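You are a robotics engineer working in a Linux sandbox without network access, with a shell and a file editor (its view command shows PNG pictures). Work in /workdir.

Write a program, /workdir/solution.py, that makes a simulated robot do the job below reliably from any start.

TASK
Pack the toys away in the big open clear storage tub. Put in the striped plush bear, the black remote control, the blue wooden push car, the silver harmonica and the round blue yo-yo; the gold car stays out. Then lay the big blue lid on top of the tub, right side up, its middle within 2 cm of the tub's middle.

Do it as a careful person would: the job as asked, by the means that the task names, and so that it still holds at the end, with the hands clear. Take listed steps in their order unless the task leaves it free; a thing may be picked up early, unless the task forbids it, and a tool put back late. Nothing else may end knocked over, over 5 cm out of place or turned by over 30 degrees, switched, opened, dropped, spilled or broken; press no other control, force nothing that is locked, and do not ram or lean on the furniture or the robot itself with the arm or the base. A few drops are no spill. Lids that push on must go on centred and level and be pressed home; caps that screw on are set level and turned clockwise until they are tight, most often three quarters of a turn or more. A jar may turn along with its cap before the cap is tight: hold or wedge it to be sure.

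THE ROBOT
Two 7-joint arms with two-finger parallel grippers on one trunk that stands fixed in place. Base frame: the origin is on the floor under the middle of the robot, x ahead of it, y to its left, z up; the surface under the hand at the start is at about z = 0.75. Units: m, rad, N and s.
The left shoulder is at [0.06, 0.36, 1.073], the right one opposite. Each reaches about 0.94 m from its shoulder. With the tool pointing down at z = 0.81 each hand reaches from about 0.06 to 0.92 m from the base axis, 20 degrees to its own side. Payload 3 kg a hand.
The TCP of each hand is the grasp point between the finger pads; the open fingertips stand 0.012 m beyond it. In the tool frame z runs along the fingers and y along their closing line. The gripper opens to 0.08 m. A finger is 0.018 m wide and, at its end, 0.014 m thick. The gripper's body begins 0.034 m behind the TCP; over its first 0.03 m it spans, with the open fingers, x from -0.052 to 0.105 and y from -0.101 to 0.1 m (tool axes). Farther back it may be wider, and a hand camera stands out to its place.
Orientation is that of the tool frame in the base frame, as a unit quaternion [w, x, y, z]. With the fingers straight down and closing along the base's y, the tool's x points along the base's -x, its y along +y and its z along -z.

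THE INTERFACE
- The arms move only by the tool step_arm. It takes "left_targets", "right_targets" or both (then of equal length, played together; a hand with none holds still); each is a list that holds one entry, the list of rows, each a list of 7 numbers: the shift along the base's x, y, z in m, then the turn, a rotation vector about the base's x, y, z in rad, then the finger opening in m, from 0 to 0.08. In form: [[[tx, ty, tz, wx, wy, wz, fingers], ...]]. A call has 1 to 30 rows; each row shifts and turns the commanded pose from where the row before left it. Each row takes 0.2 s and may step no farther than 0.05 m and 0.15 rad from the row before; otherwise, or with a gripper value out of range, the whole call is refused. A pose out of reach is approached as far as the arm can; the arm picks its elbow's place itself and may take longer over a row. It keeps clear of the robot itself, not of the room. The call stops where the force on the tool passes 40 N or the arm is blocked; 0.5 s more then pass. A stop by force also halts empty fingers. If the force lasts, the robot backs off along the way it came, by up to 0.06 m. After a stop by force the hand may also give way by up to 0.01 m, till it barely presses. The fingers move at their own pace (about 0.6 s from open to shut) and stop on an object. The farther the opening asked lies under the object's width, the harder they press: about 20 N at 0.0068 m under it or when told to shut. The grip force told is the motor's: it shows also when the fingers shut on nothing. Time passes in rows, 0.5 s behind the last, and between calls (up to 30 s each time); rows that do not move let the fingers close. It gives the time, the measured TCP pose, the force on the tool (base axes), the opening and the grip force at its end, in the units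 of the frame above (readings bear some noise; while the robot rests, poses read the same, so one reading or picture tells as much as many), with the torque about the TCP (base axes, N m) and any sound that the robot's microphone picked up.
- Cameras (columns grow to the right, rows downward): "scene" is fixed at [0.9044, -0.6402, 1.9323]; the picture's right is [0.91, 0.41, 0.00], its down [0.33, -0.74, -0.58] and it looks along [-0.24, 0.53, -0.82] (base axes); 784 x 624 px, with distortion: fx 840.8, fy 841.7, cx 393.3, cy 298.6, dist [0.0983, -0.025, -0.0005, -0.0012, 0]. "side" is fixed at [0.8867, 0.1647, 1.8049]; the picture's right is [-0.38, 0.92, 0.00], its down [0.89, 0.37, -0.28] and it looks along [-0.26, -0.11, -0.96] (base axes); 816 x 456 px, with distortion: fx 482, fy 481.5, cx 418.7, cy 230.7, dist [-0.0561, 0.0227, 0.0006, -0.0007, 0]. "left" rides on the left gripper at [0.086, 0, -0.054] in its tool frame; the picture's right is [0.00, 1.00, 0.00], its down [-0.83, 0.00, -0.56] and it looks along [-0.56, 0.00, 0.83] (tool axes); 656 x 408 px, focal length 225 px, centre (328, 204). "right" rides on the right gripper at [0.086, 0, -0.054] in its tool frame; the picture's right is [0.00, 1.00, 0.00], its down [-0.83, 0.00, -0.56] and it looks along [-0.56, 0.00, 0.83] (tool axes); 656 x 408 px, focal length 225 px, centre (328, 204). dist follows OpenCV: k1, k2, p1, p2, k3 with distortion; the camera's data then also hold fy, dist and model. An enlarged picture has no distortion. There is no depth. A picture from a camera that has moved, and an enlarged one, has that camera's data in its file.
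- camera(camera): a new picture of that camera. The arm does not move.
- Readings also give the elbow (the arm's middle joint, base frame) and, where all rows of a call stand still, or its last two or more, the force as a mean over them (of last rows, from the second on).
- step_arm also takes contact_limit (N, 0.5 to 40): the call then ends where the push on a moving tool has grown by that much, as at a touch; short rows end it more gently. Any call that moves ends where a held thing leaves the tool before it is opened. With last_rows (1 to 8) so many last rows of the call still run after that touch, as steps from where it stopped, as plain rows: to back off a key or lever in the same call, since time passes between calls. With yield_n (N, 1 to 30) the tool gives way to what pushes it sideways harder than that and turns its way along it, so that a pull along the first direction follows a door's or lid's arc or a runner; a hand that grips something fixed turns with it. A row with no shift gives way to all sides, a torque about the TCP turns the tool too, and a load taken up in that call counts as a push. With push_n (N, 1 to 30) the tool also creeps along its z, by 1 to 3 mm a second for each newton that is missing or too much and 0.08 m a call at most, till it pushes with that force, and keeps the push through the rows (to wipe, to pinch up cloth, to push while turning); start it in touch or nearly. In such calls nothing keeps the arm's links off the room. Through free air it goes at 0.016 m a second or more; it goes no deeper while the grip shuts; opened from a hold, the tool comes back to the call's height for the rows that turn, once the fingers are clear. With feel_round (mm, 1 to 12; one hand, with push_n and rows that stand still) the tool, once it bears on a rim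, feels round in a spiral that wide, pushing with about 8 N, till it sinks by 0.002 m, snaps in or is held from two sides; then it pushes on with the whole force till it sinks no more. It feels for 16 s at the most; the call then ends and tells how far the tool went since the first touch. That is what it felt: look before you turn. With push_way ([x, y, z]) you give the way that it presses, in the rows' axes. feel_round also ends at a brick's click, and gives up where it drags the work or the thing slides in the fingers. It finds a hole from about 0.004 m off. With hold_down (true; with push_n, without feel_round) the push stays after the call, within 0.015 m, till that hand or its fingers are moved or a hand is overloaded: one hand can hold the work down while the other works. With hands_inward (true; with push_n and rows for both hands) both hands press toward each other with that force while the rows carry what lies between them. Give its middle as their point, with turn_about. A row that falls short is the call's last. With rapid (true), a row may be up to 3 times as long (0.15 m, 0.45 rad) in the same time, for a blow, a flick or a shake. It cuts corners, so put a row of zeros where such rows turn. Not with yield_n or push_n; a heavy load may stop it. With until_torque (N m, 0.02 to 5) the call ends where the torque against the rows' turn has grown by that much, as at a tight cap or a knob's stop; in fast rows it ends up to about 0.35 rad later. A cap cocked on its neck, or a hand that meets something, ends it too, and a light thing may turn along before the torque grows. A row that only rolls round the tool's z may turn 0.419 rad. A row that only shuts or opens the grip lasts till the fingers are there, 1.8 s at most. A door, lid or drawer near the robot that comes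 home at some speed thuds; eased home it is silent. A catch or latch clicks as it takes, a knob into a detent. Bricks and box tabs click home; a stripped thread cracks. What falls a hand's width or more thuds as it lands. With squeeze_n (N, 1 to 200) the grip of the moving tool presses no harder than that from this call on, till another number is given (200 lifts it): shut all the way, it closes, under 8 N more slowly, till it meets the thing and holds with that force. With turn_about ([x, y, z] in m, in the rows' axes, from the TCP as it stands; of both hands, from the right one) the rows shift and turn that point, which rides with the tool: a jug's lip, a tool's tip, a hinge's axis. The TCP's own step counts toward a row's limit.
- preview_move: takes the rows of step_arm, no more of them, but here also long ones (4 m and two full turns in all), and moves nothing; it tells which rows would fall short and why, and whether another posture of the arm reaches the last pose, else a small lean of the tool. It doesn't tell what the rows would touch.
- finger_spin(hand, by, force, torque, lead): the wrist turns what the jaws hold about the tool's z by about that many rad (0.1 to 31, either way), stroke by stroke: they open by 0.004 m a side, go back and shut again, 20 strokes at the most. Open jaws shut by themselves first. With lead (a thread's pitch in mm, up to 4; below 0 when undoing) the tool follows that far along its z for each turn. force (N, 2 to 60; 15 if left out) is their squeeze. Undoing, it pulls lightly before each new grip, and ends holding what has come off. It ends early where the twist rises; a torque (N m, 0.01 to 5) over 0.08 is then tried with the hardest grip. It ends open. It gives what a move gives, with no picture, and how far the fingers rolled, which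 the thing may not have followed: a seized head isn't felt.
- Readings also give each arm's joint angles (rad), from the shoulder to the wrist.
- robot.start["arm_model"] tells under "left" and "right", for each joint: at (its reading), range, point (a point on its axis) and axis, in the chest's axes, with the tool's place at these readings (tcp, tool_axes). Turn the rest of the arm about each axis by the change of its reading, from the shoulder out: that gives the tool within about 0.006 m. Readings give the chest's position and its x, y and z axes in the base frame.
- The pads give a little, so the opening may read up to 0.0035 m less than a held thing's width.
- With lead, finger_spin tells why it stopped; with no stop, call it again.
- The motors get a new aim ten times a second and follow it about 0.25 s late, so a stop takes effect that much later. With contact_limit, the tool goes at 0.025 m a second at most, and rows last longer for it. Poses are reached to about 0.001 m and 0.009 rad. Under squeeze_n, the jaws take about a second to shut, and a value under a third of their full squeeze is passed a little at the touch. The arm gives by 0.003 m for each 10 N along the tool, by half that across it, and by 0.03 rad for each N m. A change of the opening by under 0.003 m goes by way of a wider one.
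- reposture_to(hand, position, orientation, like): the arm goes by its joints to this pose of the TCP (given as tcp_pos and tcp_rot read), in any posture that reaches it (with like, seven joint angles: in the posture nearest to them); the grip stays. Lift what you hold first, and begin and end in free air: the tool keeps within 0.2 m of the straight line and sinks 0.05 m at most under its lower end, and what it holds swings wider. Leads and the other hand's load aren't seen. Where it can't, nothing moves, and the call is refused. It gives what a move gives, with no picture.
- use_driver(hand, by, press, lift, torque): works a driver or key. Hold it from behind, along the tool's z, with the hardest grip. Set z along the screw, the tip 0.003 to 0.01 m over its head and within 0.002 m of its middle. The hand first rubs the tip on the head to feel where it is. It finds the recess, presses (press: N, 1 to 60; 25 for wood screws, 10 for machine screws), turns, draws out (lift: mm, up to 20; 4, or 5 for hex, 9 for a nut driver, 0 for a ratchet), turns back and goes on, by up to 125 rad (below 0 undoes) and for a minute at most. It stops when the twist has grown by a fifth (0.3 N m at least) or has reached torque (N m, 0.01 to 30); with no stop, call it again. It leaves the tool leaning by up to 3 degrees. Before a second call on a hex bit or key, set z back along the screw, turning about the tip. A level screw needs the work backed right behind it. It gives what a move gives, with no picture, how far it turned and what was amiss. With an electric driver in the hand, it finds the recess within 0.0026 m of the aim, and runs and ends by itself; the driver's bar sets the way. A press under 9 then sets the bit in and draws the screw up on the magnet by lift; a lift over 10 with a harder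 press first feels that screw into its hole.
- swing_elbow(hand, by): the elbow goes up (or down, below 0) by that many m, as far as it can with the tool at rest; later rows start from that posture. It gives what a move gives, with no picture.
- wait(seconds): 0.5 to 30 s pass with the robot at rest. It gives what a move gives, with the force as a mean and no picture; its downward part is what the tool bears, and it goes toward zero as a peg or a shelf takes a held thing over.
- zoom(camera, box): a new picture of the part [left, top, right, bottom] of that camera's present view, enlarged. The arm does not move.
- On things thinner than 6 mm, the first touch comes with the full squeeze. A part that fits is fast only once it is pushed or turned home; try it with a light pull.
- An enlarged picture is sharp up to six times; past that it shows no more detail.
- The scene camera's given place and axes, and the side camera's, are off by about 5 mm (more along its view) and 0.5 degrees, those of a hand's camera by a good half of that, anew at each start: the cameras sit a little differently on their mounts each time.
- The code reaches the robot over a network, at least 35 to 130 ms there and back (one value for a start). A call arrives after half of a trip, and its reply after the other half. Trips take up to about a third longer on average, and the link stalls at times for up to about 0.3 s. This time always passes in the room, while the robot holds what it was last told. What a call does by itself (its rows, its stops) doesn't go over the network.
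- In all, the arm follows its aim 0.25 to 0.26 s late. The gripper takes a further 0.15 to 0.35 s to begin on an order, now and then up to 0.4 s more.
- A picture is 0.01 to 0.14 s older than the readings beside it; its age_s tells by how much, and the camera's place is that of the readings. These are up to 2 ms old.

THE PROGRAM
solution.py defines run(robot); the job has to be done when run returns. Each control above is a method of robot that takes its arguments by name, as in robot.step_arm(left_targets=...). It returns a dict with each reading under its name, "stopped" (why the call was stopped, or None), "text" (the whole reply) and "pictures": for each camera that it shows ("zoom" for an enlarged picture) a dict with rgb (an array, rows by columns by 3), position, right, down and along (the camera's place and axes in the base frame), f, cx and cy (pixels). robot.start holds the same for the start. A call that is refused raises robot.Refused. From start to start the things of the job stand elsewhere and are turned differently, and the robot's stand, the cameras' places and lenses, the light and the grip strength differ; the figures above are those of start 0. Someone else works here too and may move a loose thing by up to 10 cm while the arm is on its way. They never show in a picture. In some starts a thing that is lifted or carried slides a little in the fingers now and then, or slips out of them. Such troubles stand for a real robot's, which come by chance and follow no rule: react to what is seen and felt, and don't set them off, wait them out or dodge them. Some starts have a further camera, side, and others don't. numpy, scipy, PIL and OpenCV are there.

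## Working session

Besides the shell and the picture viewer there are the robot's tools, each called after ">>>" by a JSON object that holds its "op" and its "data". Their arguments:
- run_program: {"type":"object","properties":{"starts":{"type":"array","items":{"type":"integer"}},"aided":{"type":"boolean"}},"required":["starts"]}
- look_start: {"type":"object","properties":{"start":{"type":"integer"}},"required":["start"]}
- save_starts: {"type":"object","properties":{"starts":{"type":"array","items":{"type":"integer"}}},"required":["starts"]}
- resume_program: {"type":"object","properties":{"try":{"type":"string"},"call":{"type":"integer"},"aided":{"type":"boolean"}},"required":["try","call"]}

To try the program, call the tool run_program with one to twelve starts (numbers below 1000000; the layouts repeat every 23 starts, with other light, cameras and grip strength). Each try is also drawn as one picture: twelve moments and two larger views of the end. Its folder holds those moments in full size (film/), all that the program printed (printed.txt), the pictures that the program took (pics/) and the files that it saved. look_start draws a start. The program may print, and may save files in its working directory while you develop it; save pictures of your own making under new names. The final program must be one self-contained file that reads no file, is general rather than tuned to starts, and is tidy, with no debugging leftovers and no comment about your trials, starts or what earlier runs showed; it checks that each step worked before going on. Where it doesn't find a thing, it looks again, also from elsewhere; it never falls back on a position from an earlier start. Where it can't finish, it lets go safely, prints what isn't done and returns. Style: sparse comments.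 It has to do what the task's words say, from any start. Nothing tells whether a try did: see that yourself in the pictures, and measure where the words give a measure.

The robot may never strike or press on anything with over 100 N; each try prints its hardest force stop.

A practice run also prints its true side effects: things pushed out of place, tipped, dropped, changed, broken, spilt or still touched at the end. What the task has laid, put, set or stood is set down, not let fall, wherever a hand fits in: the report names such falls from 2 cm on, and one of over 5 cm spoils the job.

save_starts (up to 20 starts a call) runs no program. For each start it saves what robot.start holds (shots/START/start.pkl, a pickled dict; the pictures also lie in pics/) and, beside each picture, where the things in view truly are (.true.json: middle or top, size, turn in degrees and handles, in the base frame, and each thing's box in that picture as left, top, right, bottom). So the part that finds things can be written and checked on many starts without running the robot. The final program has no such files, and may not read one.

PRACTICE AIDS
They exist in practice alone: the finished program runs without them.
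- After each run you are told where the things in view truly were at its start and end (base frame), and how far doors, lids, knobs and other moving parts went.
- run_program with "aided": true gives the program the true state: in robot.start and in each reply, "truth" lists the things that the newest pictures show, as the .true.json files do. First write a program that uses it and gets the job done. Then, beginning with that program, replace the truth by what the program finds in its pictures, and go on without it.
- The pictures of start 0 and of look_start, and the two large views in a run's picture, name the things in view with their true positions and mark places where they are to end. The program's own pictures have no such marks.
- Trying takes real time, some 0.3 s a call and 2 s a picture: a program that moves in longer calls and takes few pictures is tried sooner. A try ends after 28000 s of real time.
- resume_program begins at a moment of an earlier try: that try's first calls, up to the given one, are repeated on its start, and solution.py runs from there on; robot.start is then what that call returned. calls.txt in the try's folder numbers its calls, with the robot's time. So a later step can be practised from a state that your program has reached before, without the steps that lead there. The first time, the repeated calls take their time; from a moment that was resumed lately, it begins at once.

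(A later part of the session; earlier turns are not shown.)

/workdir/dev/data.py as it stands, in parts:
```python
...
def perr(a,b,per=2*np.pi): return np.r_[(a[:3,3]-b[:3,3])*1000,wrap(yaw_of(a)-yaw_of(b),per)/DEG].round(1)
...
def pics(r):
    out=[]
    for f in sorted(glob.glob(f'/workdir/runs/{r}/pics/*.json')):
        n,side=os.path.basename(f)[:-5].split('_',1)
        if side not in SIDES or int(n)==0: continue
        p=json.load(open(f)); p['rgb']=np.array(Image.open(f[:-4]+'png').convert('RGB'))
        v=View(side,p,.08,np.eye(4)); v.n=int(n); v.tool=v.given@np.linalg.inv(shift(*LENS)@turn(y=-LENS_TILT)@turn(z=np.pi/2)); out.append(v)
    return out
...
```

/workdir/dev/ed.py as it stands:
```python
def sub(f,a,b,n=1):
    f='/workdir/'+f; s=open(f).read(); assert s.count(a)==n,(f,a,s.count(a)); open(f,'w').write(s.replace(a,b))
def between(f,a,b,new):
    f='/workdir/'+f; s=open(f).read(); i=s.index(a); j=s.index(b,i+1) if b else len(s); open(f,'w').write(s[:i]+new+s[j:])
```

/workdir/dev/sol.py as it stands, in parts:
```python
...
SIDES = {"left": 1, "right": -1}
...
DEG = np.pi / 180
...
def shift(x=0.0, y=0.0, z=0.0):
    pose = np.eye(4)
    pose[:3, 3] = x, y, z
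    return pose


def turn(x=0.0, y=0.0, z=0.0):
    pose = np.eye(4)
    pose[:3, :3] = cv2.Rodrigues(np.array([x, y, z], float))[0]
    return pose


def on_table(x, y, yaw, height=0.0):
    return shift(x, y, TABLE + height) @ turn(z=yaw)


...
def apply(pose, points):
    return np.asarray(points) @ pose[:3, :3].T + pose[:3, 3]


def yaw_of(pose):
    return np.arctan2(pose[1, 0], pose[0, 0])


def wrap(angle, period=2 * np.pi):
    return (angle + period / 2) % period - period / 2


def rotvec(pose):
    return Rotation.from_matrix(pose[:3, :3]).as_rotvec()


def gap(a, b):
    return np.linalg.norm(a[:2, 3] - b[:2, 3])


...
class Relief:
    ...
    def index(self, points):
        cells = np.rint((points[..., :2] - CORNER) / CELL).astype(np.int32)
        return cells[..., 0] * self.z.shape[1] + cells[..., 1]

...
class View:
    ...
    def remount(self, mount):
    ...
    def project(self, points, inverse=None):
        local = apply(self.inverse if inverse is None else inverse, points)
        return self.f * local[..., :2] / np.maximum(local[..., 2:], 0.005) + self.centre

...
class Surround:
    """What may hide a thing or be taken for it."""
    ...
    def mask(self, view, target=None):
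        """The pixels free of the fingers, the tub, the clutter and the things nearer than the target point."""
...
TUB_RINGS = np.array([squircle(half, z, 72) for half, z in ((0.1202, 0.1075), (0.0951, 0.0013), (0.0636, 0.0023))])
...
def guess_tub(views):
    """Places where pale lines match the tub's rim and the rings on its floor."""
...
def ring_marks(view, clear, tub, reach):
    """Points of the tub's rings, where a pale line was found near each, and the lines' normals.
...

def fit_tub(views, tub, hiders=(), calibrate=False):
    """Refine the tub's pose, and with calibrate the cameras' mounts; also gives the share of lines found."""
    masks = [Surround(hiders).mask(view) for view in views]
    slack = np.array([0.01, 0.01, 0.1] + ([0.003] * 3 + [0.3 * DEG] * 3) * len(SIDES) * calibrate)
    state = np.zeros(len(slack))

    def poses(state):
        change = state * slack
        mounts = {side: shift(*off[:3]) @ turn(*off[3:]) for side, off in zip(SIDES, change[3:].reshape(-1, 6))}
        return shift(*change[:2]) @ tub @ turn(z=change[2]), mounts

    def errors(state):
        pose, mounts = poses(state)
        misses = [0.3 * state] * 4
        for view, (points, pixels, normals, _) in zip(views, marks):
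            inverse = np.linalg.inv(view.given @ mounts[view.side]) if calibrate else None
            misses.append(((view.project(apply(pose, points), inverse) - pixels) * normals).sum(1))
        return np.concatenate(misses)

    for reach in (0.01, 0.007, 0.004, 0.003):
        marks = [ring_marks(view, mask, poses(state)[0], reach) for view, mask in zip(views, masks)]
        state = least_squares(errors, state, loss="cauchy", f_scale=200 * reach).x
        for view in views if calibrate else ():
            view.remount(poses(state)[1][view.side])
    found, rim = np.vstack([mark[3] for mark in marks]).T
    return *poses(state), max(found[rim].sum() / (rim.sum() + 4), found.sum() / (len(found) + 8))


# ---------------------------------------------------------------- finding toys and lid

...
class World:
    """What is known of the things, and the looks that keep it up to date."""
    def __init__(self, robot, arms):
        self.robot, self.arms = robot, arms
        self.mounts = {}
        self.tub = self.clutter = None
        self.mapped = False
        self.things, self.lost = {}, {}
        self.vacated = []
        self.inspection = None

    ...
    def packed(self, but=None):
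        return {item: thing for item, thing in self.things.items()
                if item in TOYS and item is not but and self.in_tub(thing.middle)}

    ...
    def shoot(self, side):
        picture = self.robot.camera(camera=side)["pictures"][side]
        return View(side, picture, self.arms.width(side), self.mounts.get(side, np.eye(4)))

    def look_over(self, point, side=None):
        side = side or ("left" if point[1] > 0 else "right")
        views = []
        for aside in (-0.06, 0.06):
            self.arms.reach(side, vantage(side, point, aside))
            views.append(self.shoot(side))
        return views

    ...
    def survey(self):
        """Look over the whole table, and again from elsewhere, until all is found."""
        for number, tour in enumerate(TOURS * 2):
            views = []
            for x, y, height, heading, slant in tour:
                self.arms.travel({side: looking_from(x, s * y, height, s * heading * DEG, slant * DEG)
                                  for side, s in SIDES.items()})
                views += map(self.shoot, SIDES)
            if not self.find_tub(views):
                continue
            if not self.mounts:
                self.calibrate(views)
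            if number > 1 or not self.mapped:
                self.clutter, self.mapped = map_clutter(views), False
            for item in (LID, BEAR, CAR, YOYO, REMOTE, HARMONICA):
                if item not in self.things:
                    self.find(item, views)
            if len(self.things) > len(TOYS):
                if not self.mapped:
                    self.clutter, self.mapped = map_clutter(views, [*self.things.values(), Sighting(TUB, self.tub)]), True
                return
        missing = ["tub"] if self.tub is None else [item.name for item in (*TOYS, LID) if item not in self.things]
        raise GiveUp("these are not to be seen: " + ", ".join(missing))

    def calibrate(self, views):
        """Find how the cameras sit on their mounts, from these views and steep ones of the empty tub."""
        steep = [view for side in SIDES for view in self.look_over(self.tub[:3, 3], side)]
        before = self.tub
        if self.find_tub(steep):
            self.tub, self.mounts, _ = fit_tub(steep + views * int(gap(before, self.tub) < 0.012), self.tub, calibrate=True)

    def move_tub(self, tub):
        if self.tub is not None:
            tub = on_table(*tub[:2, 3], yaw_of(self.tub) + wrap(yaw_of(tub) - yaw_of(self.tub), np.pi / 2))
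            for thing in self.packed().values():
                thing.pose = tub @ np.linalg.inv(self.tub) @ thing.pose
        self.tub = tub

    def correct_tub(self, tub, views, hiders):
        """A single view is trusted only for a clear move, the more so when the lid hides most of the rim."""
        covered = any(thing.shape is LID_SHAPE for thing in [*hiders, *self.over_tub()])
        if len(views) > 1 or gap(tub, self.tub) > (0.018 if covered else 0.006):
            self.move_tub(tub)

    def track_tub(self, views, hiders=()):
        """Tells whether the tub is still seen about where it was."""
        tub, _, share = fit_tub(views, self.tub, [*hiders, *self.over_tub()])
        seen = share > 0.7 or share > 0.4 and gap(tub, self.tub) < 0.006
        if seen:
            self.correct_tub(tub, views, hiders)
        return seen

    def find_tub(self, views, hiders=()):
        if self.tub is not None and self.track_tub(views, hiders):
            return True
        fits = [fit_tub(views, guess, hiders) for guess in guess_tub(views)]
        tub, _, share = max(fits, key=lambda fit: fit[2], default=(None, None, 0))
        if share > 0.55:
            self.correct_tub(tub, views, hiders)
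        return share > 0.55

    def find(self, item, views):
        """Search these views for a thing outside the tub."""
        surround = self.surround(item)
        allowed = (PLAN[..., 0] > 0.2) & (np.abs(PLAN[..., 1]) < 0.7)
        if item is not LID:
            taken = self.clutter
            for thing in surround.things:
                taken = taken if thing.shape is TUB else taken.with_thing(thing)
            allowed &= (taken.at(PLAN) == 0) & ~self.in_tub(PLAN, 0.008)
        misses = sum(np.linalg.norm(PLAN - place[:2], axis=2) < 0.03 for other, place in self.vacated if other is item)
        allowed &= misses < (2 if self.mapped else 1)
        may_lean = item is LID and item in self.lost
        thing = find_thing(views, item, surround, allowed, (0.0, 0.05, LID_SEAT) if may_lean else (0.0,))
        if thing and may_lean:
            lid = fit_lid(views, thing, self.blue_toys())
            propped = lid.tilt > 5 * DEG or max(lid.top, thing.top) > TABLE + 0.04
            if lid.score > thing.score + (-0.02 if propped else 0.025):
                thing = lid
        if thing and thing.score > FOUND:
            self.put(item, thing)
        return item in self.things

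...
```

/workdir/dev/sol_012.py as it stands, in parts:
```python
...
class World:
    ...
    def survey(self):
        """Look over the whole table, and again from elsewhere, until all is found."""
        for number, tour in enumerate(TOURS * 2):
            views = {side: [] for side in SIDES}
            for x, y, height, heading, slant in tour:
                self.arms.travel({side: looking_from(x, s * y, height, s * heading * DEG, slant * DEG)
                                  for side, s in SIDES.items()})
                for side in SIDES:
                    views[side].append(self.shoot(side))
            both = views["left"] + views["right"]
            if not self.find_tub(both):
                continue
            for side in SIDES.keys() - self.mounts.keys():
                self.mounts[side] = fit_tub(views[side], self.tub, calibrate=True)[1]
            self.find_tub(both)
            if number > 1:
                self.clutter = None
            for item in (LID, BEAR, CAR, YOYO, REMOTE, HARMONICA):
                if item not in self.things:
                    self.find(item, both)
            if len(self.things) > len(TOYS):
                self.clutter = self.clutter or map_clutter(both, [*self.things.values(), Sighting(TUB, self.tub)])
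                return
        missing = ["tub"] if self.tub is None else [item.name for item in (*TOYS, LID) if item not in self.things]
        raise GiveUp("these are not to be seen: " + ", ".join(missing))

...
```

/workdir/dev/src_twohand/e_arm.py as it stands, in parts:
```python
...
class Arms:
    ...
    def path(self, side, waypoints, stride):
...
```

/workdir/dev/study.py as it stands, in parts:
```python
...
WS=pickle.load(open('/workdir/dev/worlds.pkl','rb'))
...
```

View /tmp/sheet.png

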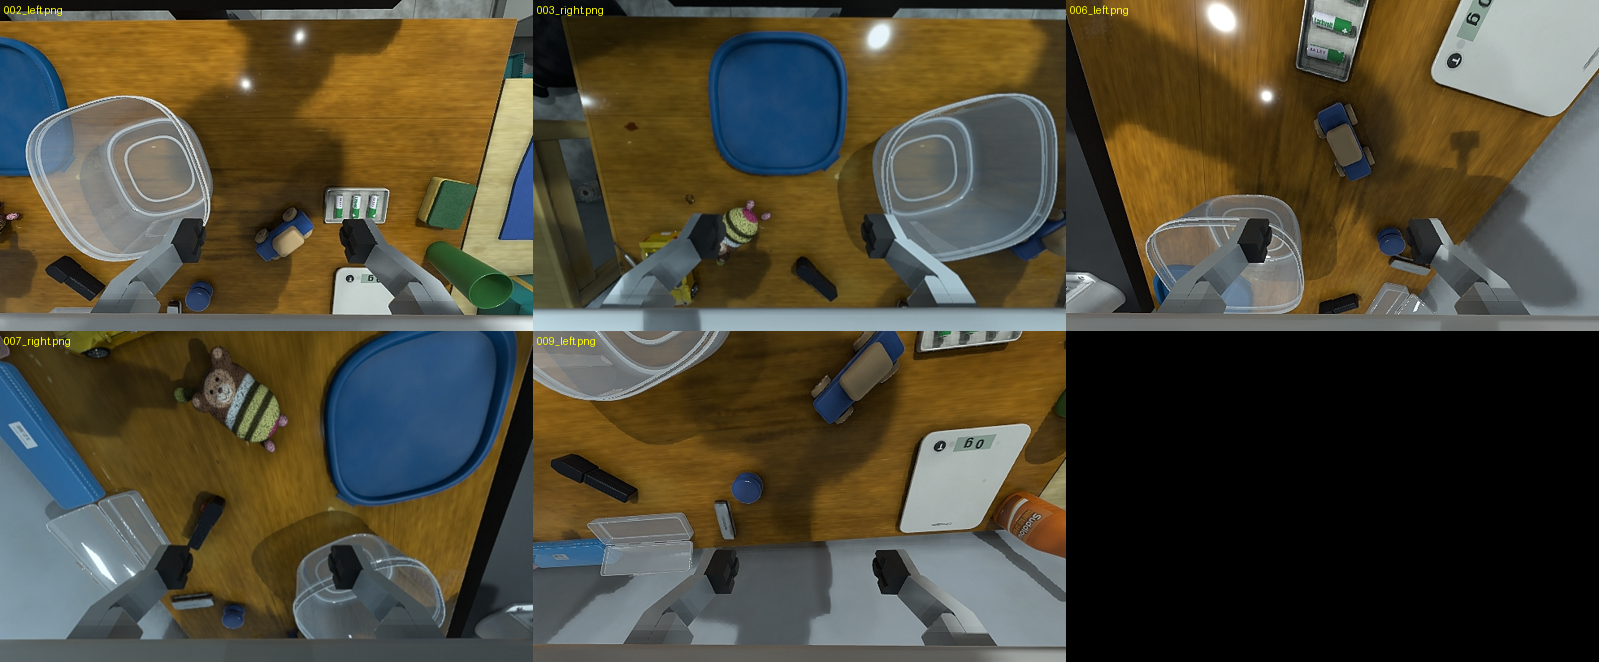

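```bash
cd /workdir/dev && cat > /tmp/q.py <<'E'
import sys; sys.path.insert(0,'/workdir/dev')
from study import *
P=pics('069_start379'); T=on_table(.486,.017,16*DEG); print(len(P))
for k in (0,8):
    V=P[k:k+8]
    for g in guess_tub(V):
        t,_,s=fit_tub(V,g); print(k,perr(g,T,np.pi/2),perr(t,T,np.pi/2),'%.2f'%s)
V=P[:8]; t,m,s=fit_tub(V,T,calibrate=True); print('cal',perr(t,T,np.pi/2),s,{k:(x[:3,3]*1000,rotvec(x)/DEG) for k,x in m.items()})
for v in V: v.remount(np.eye(4))
t,_,s=fit_tub(V,T)
ims=[]
for v in V[:2]:
    im=cv2.resize(v.rgb,None,fx=3,fy=3,interpolation=cv2.INTER_CUBIC)
    for p in v.project(apply(t,TUB_RINGS.reshape(-1,3))): cv2.circle(im,tuple(int(x) for x in (p+.5)*3),1,(255,0,0),-1)
    mk=ring_marks(v,v.clear,t,.003); print(len(mk[0]),len(mk[3]))
    for p in mk[1]: cv2.circle(im,tuple(int(x) for x in (p+.5)*3),2,(0,255,0),-1)
    c=v.project(apply(t,(0,0,.07)))*3; ims.append(cv2.getRectSubPix(im,(780,720),tuple(map(float,c))))
cv2.imwrite('/tmp/a.png',np.hstack(ims)[:,:,::-1])
E
python3 /tmp/q.py
```

```text
32
0 [2. 7. 0. 2.] [2.5 9.3 0.  0.6] 0.49
0 [ -2. -13.   0.   2.] [-1.  -8.6  0.  -0.9] 0.49
0 [-2. 27.  0. -7.] [-0.8 24.3  0.  -4.3] 0.43
8 [ 2. -5.  0. -7.] [-0.6 -8.2  0.  -2.1] 0.53
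8 [  6. -25.   0.  -7.] [  6.6 -24.5   0.   -0.5] 0.40
8 [-30. -13.   0.  -7.] [-29.9 -13.3   0.  -13.1] 0.29
cal [-0.6 -0.1  0.  -0.4] 0.9515418502202643 {'left': (array([-1.968, -2.088, -3.151]), array([-0.187, -0.534,  0.008])), 'right': (array([ 2.724,  1.497, -2.378]), array([-0.133,  0.291, -0.068]))}
42 194
173 196
```

View /tmp/a.png

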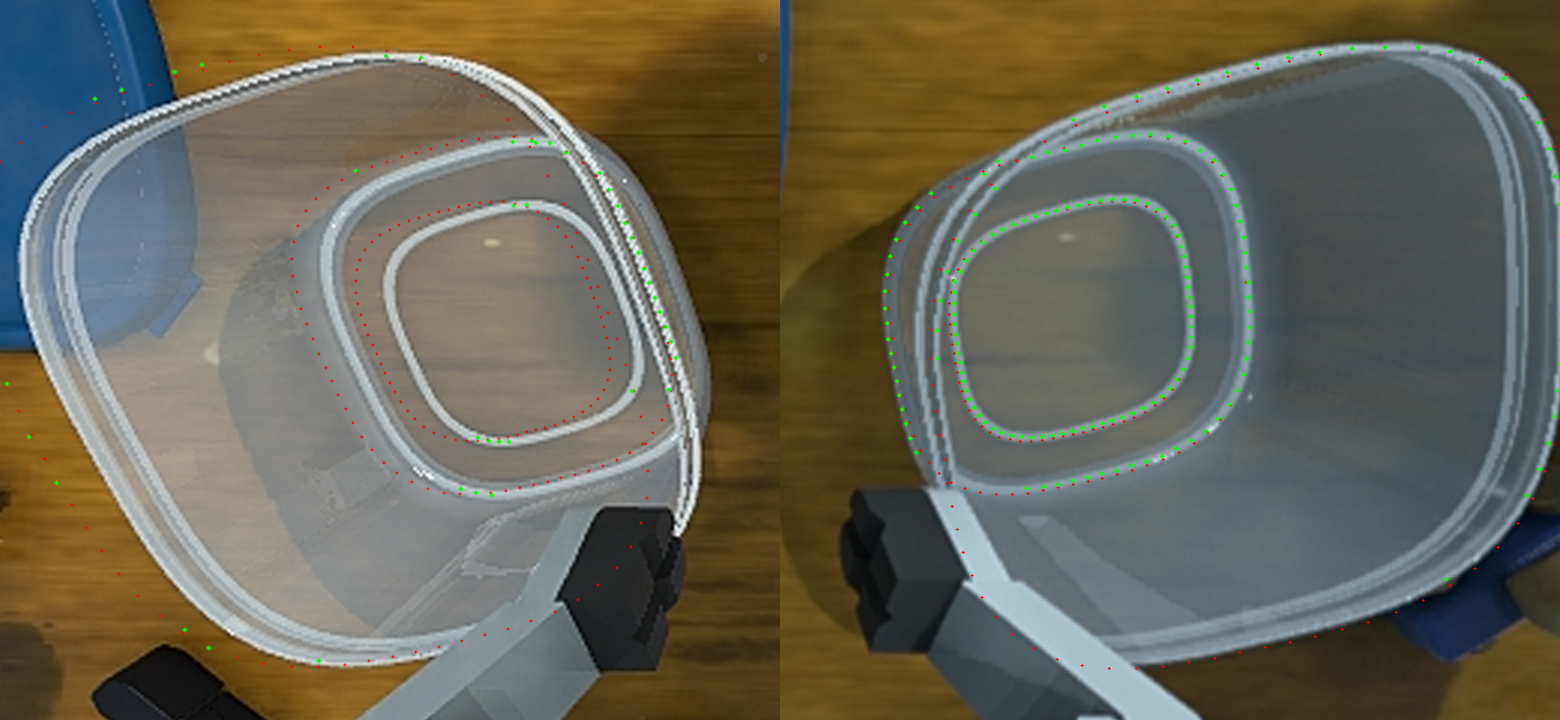

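```bash
cd /workdir && python3 - <<'E'
import sys; sys.path.insert(0,'dev')
from ed import *
between('src/d_see.py','def fit_tub(','# ---------------------------------------------------------------- finding toys and lid','''def fit_tub(views, tub, hiders=(), mounts=None):
    """Refine the tub's pose, and the cameras' mounts if these are given; also gives the share of lines found."""
    masks = [Surround(hiders).mask(view) for view in views]
    slack = np.array([0.01, 0.01, 0.1] + ([0.003] * 3 + [0.3 * DEG] * 3) * len(mounts or ()))
    state = np.zeros(len(slack))

    def poses(state):
        change = state * slack
        fitted = {side: shift(*off[:3]) @ turn(*off[3:]) for side, off in zip(SIDES, change[3:].reshape(-1, 6))}
        return shift(*change[:2]) @ tub @ turn(z=change[2]), fitted

    def errors(state):
        pose, fitted = poses(state)
        misses = [0.3 * state] * 4
        for view, (points, pixels, normals, _) in zip(views, marks):
            inverse = np.linalg.inv(view.given @ fitted[view.side]) if mounts else None
            misses.append(((view.project(apply(pose, points), inverse) - pixels) * normals).sum(1))
        return np.concatenate(misses)

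    for reach in (0.018, 0.014) * bool(mounts) + (0.01, 0.007, 0.004, 0.003):
        for view in views if mounts else ():
            view.remount(mounts[view.side])
        marks = [ring_marks(view, mask, poses(state)[0], reach) for view, mask in zip(views, masks)]
        state = least_squares(errors, state, loss="cauchy", f_scale=200 * reach).x
        mounts = poses(state)[1]
    found, rim = np.vstack([mark[3] for mark in marks]).T
    return *poses(state), max(found[rim].sum() / (rim.sum() + 4), found.sum() / (len(found) + 8))


def search_tub(views, hiders=(), mounts=None):
    """The best fit of the tub anywhere on the table, if there is a good one."""
    fits = [fit_tub(views, guess, hiders, mounts) for guess in guess_tub(views)]
    return max((fit for fit in fits if fit[2] > 0.55), key=lambda fit: fit[2], default=None)


''')
sub('src/f_world.py','''            if not self.find_tub(views):
                continue
            if not self.mounts:
                self.calibrate(views)
''','''            if not (self.calibrate(views) if self.tub is None else self.find_tub(views)):
                continue
''')
between('src/f_world.py','    def calibrate(','    def correct_tub(','''    def calibrate(self, views):
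        """Find the empty tub together with how the cameras sit on their mounts, from these views and steep ones."""
        rough = search_tub(views, mounts=self.mounts)
        if not rough:
            return False
        steep = [view for side in SIDES for view in self.look_over(rough[0][:3, 3], side)]
        close = search_tub(steep, mounts=rough[1])
        if not close:
            return False
        unmoved = gap(rough[0], close[0]) < 0.012
        self.tub, self.mounts, _ = fit_tub(steep + views, close[0], mounts=close[1]) if unmoved else close
        for view in views:
            view.remount(self.mounts[view.side])
        return unmoved

    def move_tub(self, tub):
        tub = on_table(*tub[:2, 3], yaw_of(self.tub) + wrap(yaw_of(tub) - yaw_of(self.tub), np.pi / 2))
        for thing in self.packed().values():
            thing.pose = tub @ np.linalg.inv(self.tub) @ thing.pose
        self.tub = tub

''')
between('src/f_world.py','    def find_tub(','    def find(self','''    def find_tub(self, views, hiders=()):
        if self.track_tub(views, hiders):
            return True
        fit = search_tub(views, hiders)
        if fit:
            self.correct_tub(fit[0], views, hiders)
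        return bool(fit)

''')
sub('src/f_world.py',"self.mounts = {}","self.mounts = dict.fromkeys(SIDES, np.eye(4))")
sub('src/f_world.py',"self.mounts.get(side, np.eye(4))","self.mounts[side]")
E
cat src/[a-z]_*.py > dev/sol.py; cd dev; cat lib.py tr.py | head -40; cat > t_cal.py <<'E'
from study import *
R=sorted(p.split('/')[-1] for n in ('037','039','045','046','057','068','069') for p in glob.glob(f'/workdir/runs/{n}_start*'))
part,sig=int(sys.argv[1]),float(sys.argv[2])
def load(r,off):
    P=pics(r)[:12]
    for v in P: v.given=v.given@off[v.side]; v.remount(np.eye(4))
    return P
out=[]
for r in R[part::2]:
    s=int(r.split('start')[1]); rng=np.random.default_rng(s)
    off={k:shift(*rng.normal(0,.0025*sig,3))@turn(*rng.normal(0,.3*DEG*sig,3)) for k in SIDES}
    P=load(r,off); w=World(None,None); T=WS[s%23]['tub']; t=time.process_time()
    if s==379: print(r,perr(search_tub(P[:8],mounts=w.mounts)[0],T,np.pi/2)); continue
    w.look_over=lambda p,side:[v for v in P[8:] if v.side==side]
    ok=w.calibrate(P[:8]); t=time.process_time()-t
    sh=fit_tub(P,w.tub)[2] if w.tub is not None else 0
    e=perr(w.tub,T,np.pi/2) if w.tub is not None else np.full(4,99.)
    out.append((r,ok,e,sh,t,{k:off[k]@m for k,m in w.mounts.items()}))
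    if not ok or np.abs(e).max()>2.5 or sh<.88: print(r,ok,e,'%.2f'%sh,flush=True)
pickle.dump(out,open(f'/tmp/cal{part}_{sig}.pkl','wb'))
print(len(out),'cpu',np.mean([o[4] for o in out]),'min share',min(o[3] for o in out))
E
(python3 t_cal.py 0 0 > /tmp/n0 2>&1 & python3 t_cal.py 1 0 > /tmp/n1 2>&1; wait); cat /tmp/n0 /tmp/n1
```

```text
import sys,time; sys.path.insert(0,'/workdir/dev')
from tr import *; from mont import mont
exec(open('/workdir/dev/sol.py').read()+open('/workdir/dev/truthpose.py').read())
np.set_printoptions(precision=3,suppress=True,linewidth=200)
import json,glob,pickle
def truth(s):
    T={}
    for f in glob.glob(f'/workdir/shots/{s}/pics/*.true.json'):
        for t in json.load(open(f))['things']:
            T[t['name']]=t
    return T
def start(s): return pickle.load(open(f'/workdir/shots/{s}/start.pkl','rb'))
41 cpu 7.432139335975612 min share 0.9671772428884027
069_start379 [-1.4 -0.5  0.  -0.4]
39 cpu 7.562904627820511 min share 0.9692982456140351
```

```bash
cd /workdir/dev; (python3 t_cal.py 0 1.7 > /tmp/n0 2>&1 & python3 t_cal.py 1 1.7 > /tmp/n1 2>&1; wait); cat /tmp/n0 /tmp/n1; cat > /tmp/q.py <<'E'
import sys; sys.path.insert(0,'/workdir/dev')
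from study import *
A={o[0]:o for p in (0,1) for o in pickle.load(open(f'/tmp/cal{p}_0.0.pkl','rb'))}; B={o[0]:o for p in (0,1) for o in pickle.load(open(f'/tmp/cal{p}_1.7.pkl','rb'))}
pickle.dump({r:o[5] for r,o in A.items()},open('/workdir/dev/mounts_unaided.pkl','wb'))
vec=lambda m:np.r_[m[:3,3]*1000,rotvec(m)/DEG]
M=np.array([vec(m) for o in A.values() for m in o[5].values()]); print('mount sd',M.std(0),'max',np.abs(M).max(0),'mean',M.mean(0))
D=np.array([vec(np.linalg.inv(A[r][5][k])@B[r][5][k]) for r in A for k in SIDES]); print('diff sd',D.std(0),'max',np.abs(D).max(0))
E
python3 /tmp/q.py
```

```text
045_start324 False [ 9.6 -5.8  0.   0.2] 0.71
41 cpu 7.420704792878048 min share 0.7080745341614907
039_start319 True [-0.1  0.   0.  -0. ] 0.75
069_start379 [-1.5 -0.5  0.  -0.4]
39 cpu 7.578311146871795 min share 0.7547169811320755
mount sd [1.926 1.811 3.453 0.192 0.195 0.199] max [ 6.049  5.57  10.486  0.597  0.504  0.48 ] mean [ 0.032 -0.357 -0.821 -0.041 -0.014 -0.01 ]
diff sd [1.687 2.999 0.885 0.164 0.009 0.023] max [17.99  36.479 11.126  2.011  0.049  0.25 ]
```

```bash
cd /workdir; ls; wc -l src/*.py; md5sum solution.py dev/v5.py; diff -r src dev/src_v5
```

```text
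dev
pics
runs
shots
solution.py
src
start0
v
  103 src/a_base.py
  217 src/b_models.py
  393 src/c_plan.py
  510 src/d_see.py
  133 src/e_arm.py
  252 src/f_world.py
  239 src/g_job.py
 1847 total
44b8c9b1f3ed76089a873759f2a6fb8a  solution.py
44b8c9b1f3ed76089a873759f2a6fb8a  dev/v5.py
diff -r src/d_see.py dev/src_v5/d_see.py
220,221c220,221
< def fit_tub(views, tub, hiders=(), mounts=None):
<     """Refine the tub's pose, and the cameras' mounts if these are given; also gives the share of lines found."""
---
> def fit_tub(views, tub, hiders=(), calibrate=False):
>     """Refine the tub's pose, and with calibrate the cameras' mounts; also gives the share of lines found."""
223c223
<     slack = np.array([0.01, 0.01, 0.1] + ([0.003] * 3 + [0.3 * DEG] * 3) * len(mounts or ()))
---
>     slack = np.array([0.01, 0.01, 0.1] + ([0.003] * 3 + [0.3 * DEG] * 3) * len(SIDES) * calibrate)
228,229c228,229
<         fitted = {side: shift(*off[:3]) @ turn(*off[3:]) for side, off in zip(SIDES, change[3:].reshape(-1, 6))}
<         return shift(*change[:2]) @ tub @ turn(z=change[2]), fitted
---
>         mounts = {side: shift(*off[:3]) @ turn(*off[3:]) for side, off in zip(SIDES, change[3:].reshape(-1, 6))}
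>         return shift(*change[:2]) @ tub @ turn(z=change[2]), mounts
232c232
<         pose, fitted = poses(state)
---
>         pose, mounts = poses(state)
235c235
<             inverse = np.linalg.inv(view.given @ fitted[view.side]) if mounts else None
---
>             inverse = np.linalg.inv(view.given @ mounts[view.side]) if calibrate else None
239,241c239
<     for reach in (0.018, 0.014) * bool(mounts) + (0.01, 0.007, 0.004, 0.003):
<         for view in views if mounts else ():
<             view.remount(mounts[view.side])
---
>     for reach in (0.01, 0.007, 0.004, 0.003):
244c242,243
<         mounts = poses(state)[1]
---
>         for view in views if calibrate else ():
>             view.remount(poses(state)[1][view.side])
247,252d245
< 
< 
< def search_tub(views, hiders=(), mounts=None):
<     """The best fit of the tub anywhere on the table, if there is a good one."""
<     fits = [fit_tub(views, guess, hiders, mounts) for guess in guess_tub(views)]
<     return max((fit for fit in fits if fit[2] > 0.55), key=lambda fit: fit[2], default=None)
diff -r src/f_world.py dev/src_v5/f_world.py
35c35
<         self.mounts = dict.fromkeys(SIDES, np.eye(4))
---
>         self.mounts = {}
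80c80
<         return View(side, picture, self.arms.width(side), self.mounts[side])
---
>         return View(side, picture, self.arms.width(side), self.mounts.get(side, np.eye(4)))
109c109
<             if not (self.calibrate(views) if self.tub is None else self.find_tub(views)):
---
>             if not self.find_tub(views):
110a111,112
>             if not self.mounts:
>                 self.calibrate(views)
124,136c126,130
<         """Find the empty tub together with how the cameras sit on their mounts, from these views and steep ones."""
<         rough = search_tub(views, mounts=self.mounts)
<         if not rough:
<             return False
<         steep = [view for side in SIDES for view in self.look_over(rough[0][:3, 3], side)]
<         close = search_tub(steep, mounts=rough[1])
<         if not close:
<             return False
<         unmoved = gap(rough[0], close[0]) < 0.012
<         self.tub, self.mounts, _ = fit_tub(steep + views, close[0], mounts=close[1]) if unmoved else close
<         for view in views:
<             view.remount(self.mounts[view.side])
<         return unmoved
---
>         """Find how the cameras sit on their mounts, from these views and steep ones of the empty tub."""
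>         steep = [view for side in SIDES for view in self.look_over(self.tub[:3, 3], side)]
>         before = self.tub
>         if self.find_tub(steep):
>             self.tub, self.mounts, _ = fit_tub(steep + views * int(gap(before, self.tub) < 0.012), self.tub, calibrate=True)
139,141c133,136
<         tub = on_table(*tub[:2, 3], yaw_of(self.tub) + wrap(yaw_of(tub) - yaw_of(self.tub), np.pi / 2))
<         for thing in self.packed().values():
<             thing.pose = tub @ np.linalg.inv(self.tub) @ thing.pose
---
>         if self.tub is not None:
>             tub = on_table(*tub[:2, 3], yaw_of(self.tub) + wrap(yaw_of(tub) - yaw_of(self.tub), np.pi / 2))
>             for thing in self.packed().values():
>                 thing.pose = tub @ np.linalg.inv(self.tub) @ thing.pose
159c154
<         if self.track_tub(views, hiders):
---
>         if self.tub is not None and self.track_tub(views, hiders):
161,164c156,160
<         fit = search_tub(views, hiders)
<         if fit:
<             self.correct_tub(fit[0], views, hiders)
<         return bool(fit)
---
>         fits = [fit_tub(views, guess, hiders) for guess in guess_tub(views)]
>         tub, _, share = max(fits, key=lambda fit: fit[2], default=(None, None, 0))
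>         if share > 0.55:
>             self.correct_tub(tub, views, hiders)
>         return share > 0.55
```

```bash
cd /workdir; cat src/f_world.py; cat dev/t_cal.py; cat dev/build.sh
```

```text
# ---------------------------------------------------------------- keeping track

# Camera places for the left hand, mirrored for the right: x, y, height, heading and slant.
TOURS = (((0.40, 0.24, 0.36, 0, 12), (0.58, 0.36, 0.30, -75, 26), (0.62, 0.20, 0.32, -5, 32), (0.56, 0.44, 0.36, 0, 20)),
         ((0.66, 0.34, 0.32, 0, 24), (0.52, 0.17, 0.36, -15, 14), (0.34, 0.30, 0.34, -40, 14), (0.42, 0.50, 0.38, 15, 14)))
FOUND, SEEN = 0.52, 0.4


def vantage(side, point, aside):
    """A pose for looking down on a point, as steeply as the reach allows."""
    out = point[:2] - SHOULDER[side][:2]
    heading, height = np.arctan2(out[1], out[0]), np.clip(point[2] - TABLE + 0.26, 0.31, 0.37)
    for slant in np.arange(8, 60, 4) * DEG:
        place = apply(shift(*point) @ turn(z=heading), (-0.31 * np.tan(slant - 8 * DEG), aside, 0))
        tool = looking_from(*place[:2], height, heading, slant)
        if reachable(side, tool, 0.02):
            break
    return tool


def drift(a, b):
    """The farthest that any point of a thing lies apart between two sightings."""
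    if a.shape is not b.shape:
        return np.inf
    return np.linalg.norm(apply(a.pose, a.shape.hull) - apply(b.pose, a.shape.hull), axis=1).max()


class World:
    """What is known of the things, and the looks that keep it up to date."""

    def __init__(self, robot, arms):
        self.robot, self.arms = robot, arms
        self.mounts = dict.fromkeys(SIDES, np.eye(4))
        self.tub = self.clutter = None
        self.mapped = False
        self.things, self.lost = {}, {}
        self.vacated = []
        self.inspection = None

    def lose(self, item, point):
        self.things.pop(item, None)
        self.lost[item] = point

    def put(self, item, thing):
        self.lost.pop(item, None)
        self.things[item] = thing

    def in_tub(self, point, margin=0.0):
        return squircle_norm(self.tub, point[..., :2]) < TUB_WALL + margin

    def packed(self, but=None):
        return {item: thing for item, thing in self.things.items()
                if item in TOYS and item is not but and self.in_tub(thing.middle)}

    def blue_toys(self):
        return [self.things[toy] for toy in (CAR, YOYO) if toy in self.things]

    def over_tub(self, but=None):
        """What may hide the tub or a toy in it."""
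        lid = self.things.get(LID)
        return list(self.packed(but).values()) + ([lid] if lid and lid.top > TABLE + 0.05 else [])

    def obstacles(self, but):
        relief = self.clutter.with_tub(self.tub)
        for item, thing in self.things.items():
            if item is not but:
                relief = relief.with_thing(thing)
        return relief

    def surround(self, item):
        others = [thing for other, thing in self.things.items() if other is not item and other is not LID]
        if item is LID or item in self.packed():
            return Surround(others)
        return Surround(others + [Sighting(TUB, self.tub)], self.clutter)

    def shoot(self, side):
        picture = self.robot.camera(camera=side)["pictures"][side]
        return View(side, picture, self.arms.width(side), self.mounts[side])

    def look_over(self, point, side=None):
        side = side or ("left" if point[1] > 0 else "right")
        views = []
        for aside in (-0.06, 0.06):
            self.arms.reach(side, vantage(side, point, aside))
            views.append(self.shoot(side))
        return views

    def look_behind_tub(self):
        """Views from beyond the tub, with the hand turned round, of the table that it otherwise hides."""
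        side = "left" if self.tub[1, 3] > 0 else "right"
        views = []
        for bearing in (-55 * DEG, 0, 55 * DEG):
            x, y = place = self.tub[:2, 3] + 0.22 * np.array([np.cos(bearing), np.sin(bearing)])
            back = SHOULDER[side][:2] - place
            self.arms.reach(side, looking_from(x, y, 0.33, np.arctan2(back[1], back[0]), 20 * DEG))
            views.append(self.shoot(side))
        return views

    def survey(self):
        """Look over the whole table, and again from elsewhere, until all is found."""
        for number, tour in enumerate(TOURS * 2):
            views = []
            for x, y, height, heading, slant in tour:
                self.arms.travel({side: looking_from(x, s * y, height, s * heading * DEG, slant * DEG)
                                  for side, s in SIDES.items()})
                views += map(self.shoot, SIDES)
            if not (self.calibrate(views) if self.tub is None else self.find_tub(views)):
                continue
            if number > 1 or not self.mapped:
                self.clutter, self.mapped = map_clutter(views), False
            for item in (LID, BEAR, CAR, YOYO, REMOTE, HARMONICA):
                if item not in self.things:
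                    self.find(item, views)
            if len(self.things) > len(TOYS):
                if not self.mapped:
                    self.clutter, self.mapped = map_clutter(views, [*self.things.values(), Sighting(TUB, self.tub)]), True
                return
        missing = ["tub"] if self.tub is None else [item.name for item in (*TOYS, LID) if item not in self.things]
        raise GiveUp("these are not to be seen: " + ", ".join(missing))

    def calibrate(self, views):
        """Find the empty tub together with how the cameras sit on their mounts, from these views and steep ones."""
        rough = search_tub(views, mounts=self.mounts)
        if not rough:
            return False
        steep = [view for side in SIDES for view in self.look_over(rough[0][:3, 3], side)]
        close = search_tub(steep, mounts=rough[1])
        if not close:
            return False
        unmoved = gap(rough[0], close[0]) < 0.012
        self.tub, self.mounts, _ = fit_tub(steep + views, close[0], mounts=close[1]) if unmoved else close
        for view in views:
            view.remount(self.mounts[view.side])
        return unmoved

    def move_tub(self, tub):
        tub = on_table(*tub[:2, 3], yaw_of(self.tub) + wrap(yaw_of(tub) - yaw_of(self.tub), np.pi / 2))
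        for thing in self.packed().values():
            thing.pose = tub @ np.linalg.inv(self.tub) @ thing.pose
        self.tub = tub

    def correct_tub(self, tub, views, hiders):
        """A single view is trusted only for a clear move, the more so when the lid hides most of the rim."""
        covered = any(thing.shape is LID_SHAPE for thing in [*hiders, *self.over_tub()])
        if len(views) > 1 or gap(tub, self.tub) > (0.018 if covered else 0.006):
            self.move_tub(tub)

    def track_tub(self, views, hiders=()):
        """Tells whether the tub is still seen about where it was."""
        tub, _, share = fit_tub(views, self.tub, [*hiders, *self.over_tub()])
        seen = share > 0.7 or share > 0.4 and gap(tub, self.tub) < 0.006
        if seen:
            self.correct_tub(tub, views, hiders)
        return seen

    def find_tub(self, views, hiders=()):
        if self.track_tub(views, hiders):
            return True
        fit = search_tub(views, hiders)
        if fit:
            self.correct_tub(fit[0], views, hiders)
        return bool(fit)

    def find(self, item, views):
        """Search these views for a thing outside the tub."""
        surround = self.surround(item)
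        allowed = (PLAN[..., 0] > 0.2) & (np.abs(PLAN[..., 1]) < 0.7)
        if item is not LID:
            taken = self.clutter
            for thing in surround.things:
                taken = taken if thing.shape is TUB else taken.with_thing(thing)
            allowed &= (taken.at(PLAN) == 0) & ~self.in_tub(PLAN, 0.008)
        misses = sum(np.linalg.norm(PLAN - place[:2], axis=2) < 0.03 for other, place in self.vacated if other is item)
        allowed &= misses < (2 if self.mapped else 1)
        may_lean = item is LID and item in self.lost
        thing = find_thing(views, item, surround, allowed, (0.0, 0.05, LID_SEAT) if may_lean else (0.0,))
        if thing and may_lean:
            lid = fit_lid(views, thing, self.blue_toys())
            propped = lid.tilt > 5 * DEG or max(lid.top, thing.top) > TABLE + 0.04
            if lid.score > thing.score + (-0.02 if propped else 0.025):
                thing = lid
        if thing and thing.score > FOUND:
            self.put(item, thing)
        return item in self.things

    def recheck(self, item, side):
        """The thing as this hand sees it now, near where it was."""
        thing = self.things[item]
        matcher = Matcher([self.shoot(side)], thing, self.surround(item))
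        best = matcher.fit(thing, FLAT)
        if self.arms.aim[side][2, 3] > thing.top + 0.03 and thing.tilt < DEG:
            other = matcher.fit_any(item, thing)
            best = other if other.score > best.score + 0.015 else best
        return matcher.scored(best)

    def inspect(self):
        """Measure the tub and what lies in it or on it."""
        lid = self.things.get(LID)
        if lid and (self.in_tub(lid.middle) or lid.bottom > TABLE + 0.07):
            return self.inspect_lid(lid)
        views = self.look_over(self.tub[:3, 3])
        if not self.find_tub(views):
            return self.survey()
        if self.inspection:
            for view, earlier in zip(views, self.inspection[0]):
                # Steel has the colour of the tub's floor, so there it shows only as a change.
                new = novelty(view, earlier, self.tub @ np.linalg.inv(self.inspection[1]))
                view.paints.update({colour: view.paints[colour] * new for colour in ("steel", "steel flank")})
        for toy in TOYS[::-1]:
            if toy in self.packed() or toy in self.lost and self.in_tub(self.lost[toy], 0.1):
                self.find_inside(toy, views)
        if HARMONICA in self.things and HARMONICA not in self.packed():
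            self.inspection = views, self.tub

    def inspect_lid(self, lid):
        lid = fit_lid(self.look_over(lid.middle), lid, self.blue_toys())
        if lid.score < FOUND:
            return self.lose(LID, lid.middle)
        self.put(LID, lid)
        # The lid lies this low only with the rim in its groove, and then it shows where the tub is.
        if lid.tilt < 2 * DEG and abs(lid.pose[2, 3] - TABLE - LID_SEAT) < 0.003:
            self.move_tub(lid.pose)

    def find_inside(self, toy, views):
        surround = Surround(self.over_tub(toy))
        fits = []
        if toy in self.things:
            matcher = Matcher(views, self.things[toy], surround)
            if matcher.whole < 0.6:
                return
            fits.append(matcher.scored(matcher.fit(self.things[toy], LOOSE)))
        if not fits or fits[0].score < FOUND:
            fits.append(find_thing(views, toy, surround, self.in_tub(PLAN), (TUB_FLOOR, 0.04)))
        best = max(filter(None, fits), key=lambda fit: fit.score, default=None)
        risen = best and toy in self.things and best.top > self.things[toy].top + 0.02
        if best and best.score > (FOUND if risen else SEEN):
            self.put(toy, best)

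    def refresh(self):
        """Look for what was lost round where it was last, then in the tub and behind it, then everywhere."""
        if self.tub is None:
            self.survey()
        for item, point in list(self.lost.items()):
            self.find(item, self.look_over(point))
        self.inspect()
        for item in list(self.lost):
            self.find(item, self.look_behind_tub())
        if self.lost:
            self.vacated += self.lost.items()
            self.survey()
from study import *
R=sorted(p.split('/')[-1] for n in ('037','039','045','046','057','068','069') for p in glob.glob(f'/workdir/runs/{n}_start*'))
part,sig=int(sys.argv[1]),float(sys.argv[2])
def load(r,off):
    P=pics(r)[:12]
    for v in P: v.given=v.given@off[v.side]; v.remount(np.eye(4))
    return P
out=[]
for r in R[part::2]:
    s=int(r.split('start')[1]); rng=np.random.default_rng(s)
    off={k:shift(*rng.normal(0,.0025*sig,3))@turn(*rng.normal(0,.3*DEG*sig,3)) for k in SIDES}
    P=load(r,off); w=World(None,None); T=WS[s%23]['tub']; t=time.process_time()
    if s==379: print(r,perr(search_tub(P[:8],mounts=w.mounts)[0],T,np.pi/2)); continue
    w.look_over=lambda p,side:[v for v in P[8:] if v.side==side]
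    ok=w.calibrate(P[:8]); t=time.process_time()-t
    sh=fit_tub(P,w.tub)[2] if w.tub is not None else 0
    e=perr(w.tub,T,np.pi/2) if w.tub is not None else np.full(4,99.)
    out.append((r,ok,e,sh,t,{k:off[k]@m for k,m in w.mounts.items()}))
    if not ok or np.abs(e).max()>2.5 or sh<.88: print(r,ok,e,'%.2f'%sh,flush=True)
pickle.dump(out,open(f'/tmp/cal{part}_{sig}.pkl','wb'))
print(len(out),'cpu',np.mean([o[4] for o in out]),'min share',min(o[3] for o in out))
#!/bin/bash
cd /workdir; cat src/[a-z]_*.py > dev/sol.py; cat dev/sol.py "$@" > solution.py
```

```bash
cd /workdir; python3 - <<'E'
p='src/f_world.py'; s=open(p).read()
a=s.index('    def calibrate(self, views):'); b=s.index('    def move_tub(self, tub):')
s=s[:a]+'''    def calibrate(self, views, least_share):
        """Find the empty tub together with how the cameras sit on their mounts, from these views and steep ones."""
        rough = search_tub(views, mounts=self.mounts)
        if not rough:
            return False
        steep = [view for side in SIDES for view in self.look_over(rough[0][:3, 3], side)]
        close = search_tub(steep, mounts=rough[1])
        if not close or gap(rough[0], close[0]) > 0.012:
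            return False
        tub, mounts, share = fit_tub(steep + views, close[0], mounts=close[1])
        if share < least_share:
            return False
        self.tub, self.mounts = tub, mounts
        for view in views:
            view.remount(mounts[view.side])
        return True

'''+s[b:]
s=s.replace("self.calibrate(views) if self.tub is None","self.calibrate(views, 0.85 - 0.1 * number) if self.tub is None")
open(p,'w').write(s)
E
cat src/[a-z]_*.py > dev/sol.py
cd dev; sed -i 's/w.calibrate(P\[:8\])/w.calibrate(P[:8],.85)/' t_cal.py
nproc; (timeout 550 python3 t_cal.py 0 0 > /tmp/c0.txt 2>&1 & timeout 550 python3 t_cal.py 1 0 > /tmp/c1.txt 2>&1; wait); cat /tmp/c0.txt /tmp/c1.txt
```

```text
2
41 cpu 7.505705171414637 min share 0.9671772428884027
069_start379 [-1.4 -0.5  0.  -0.4]
39 cpu 7.574024713846154 min share 0.9692982456140351
```

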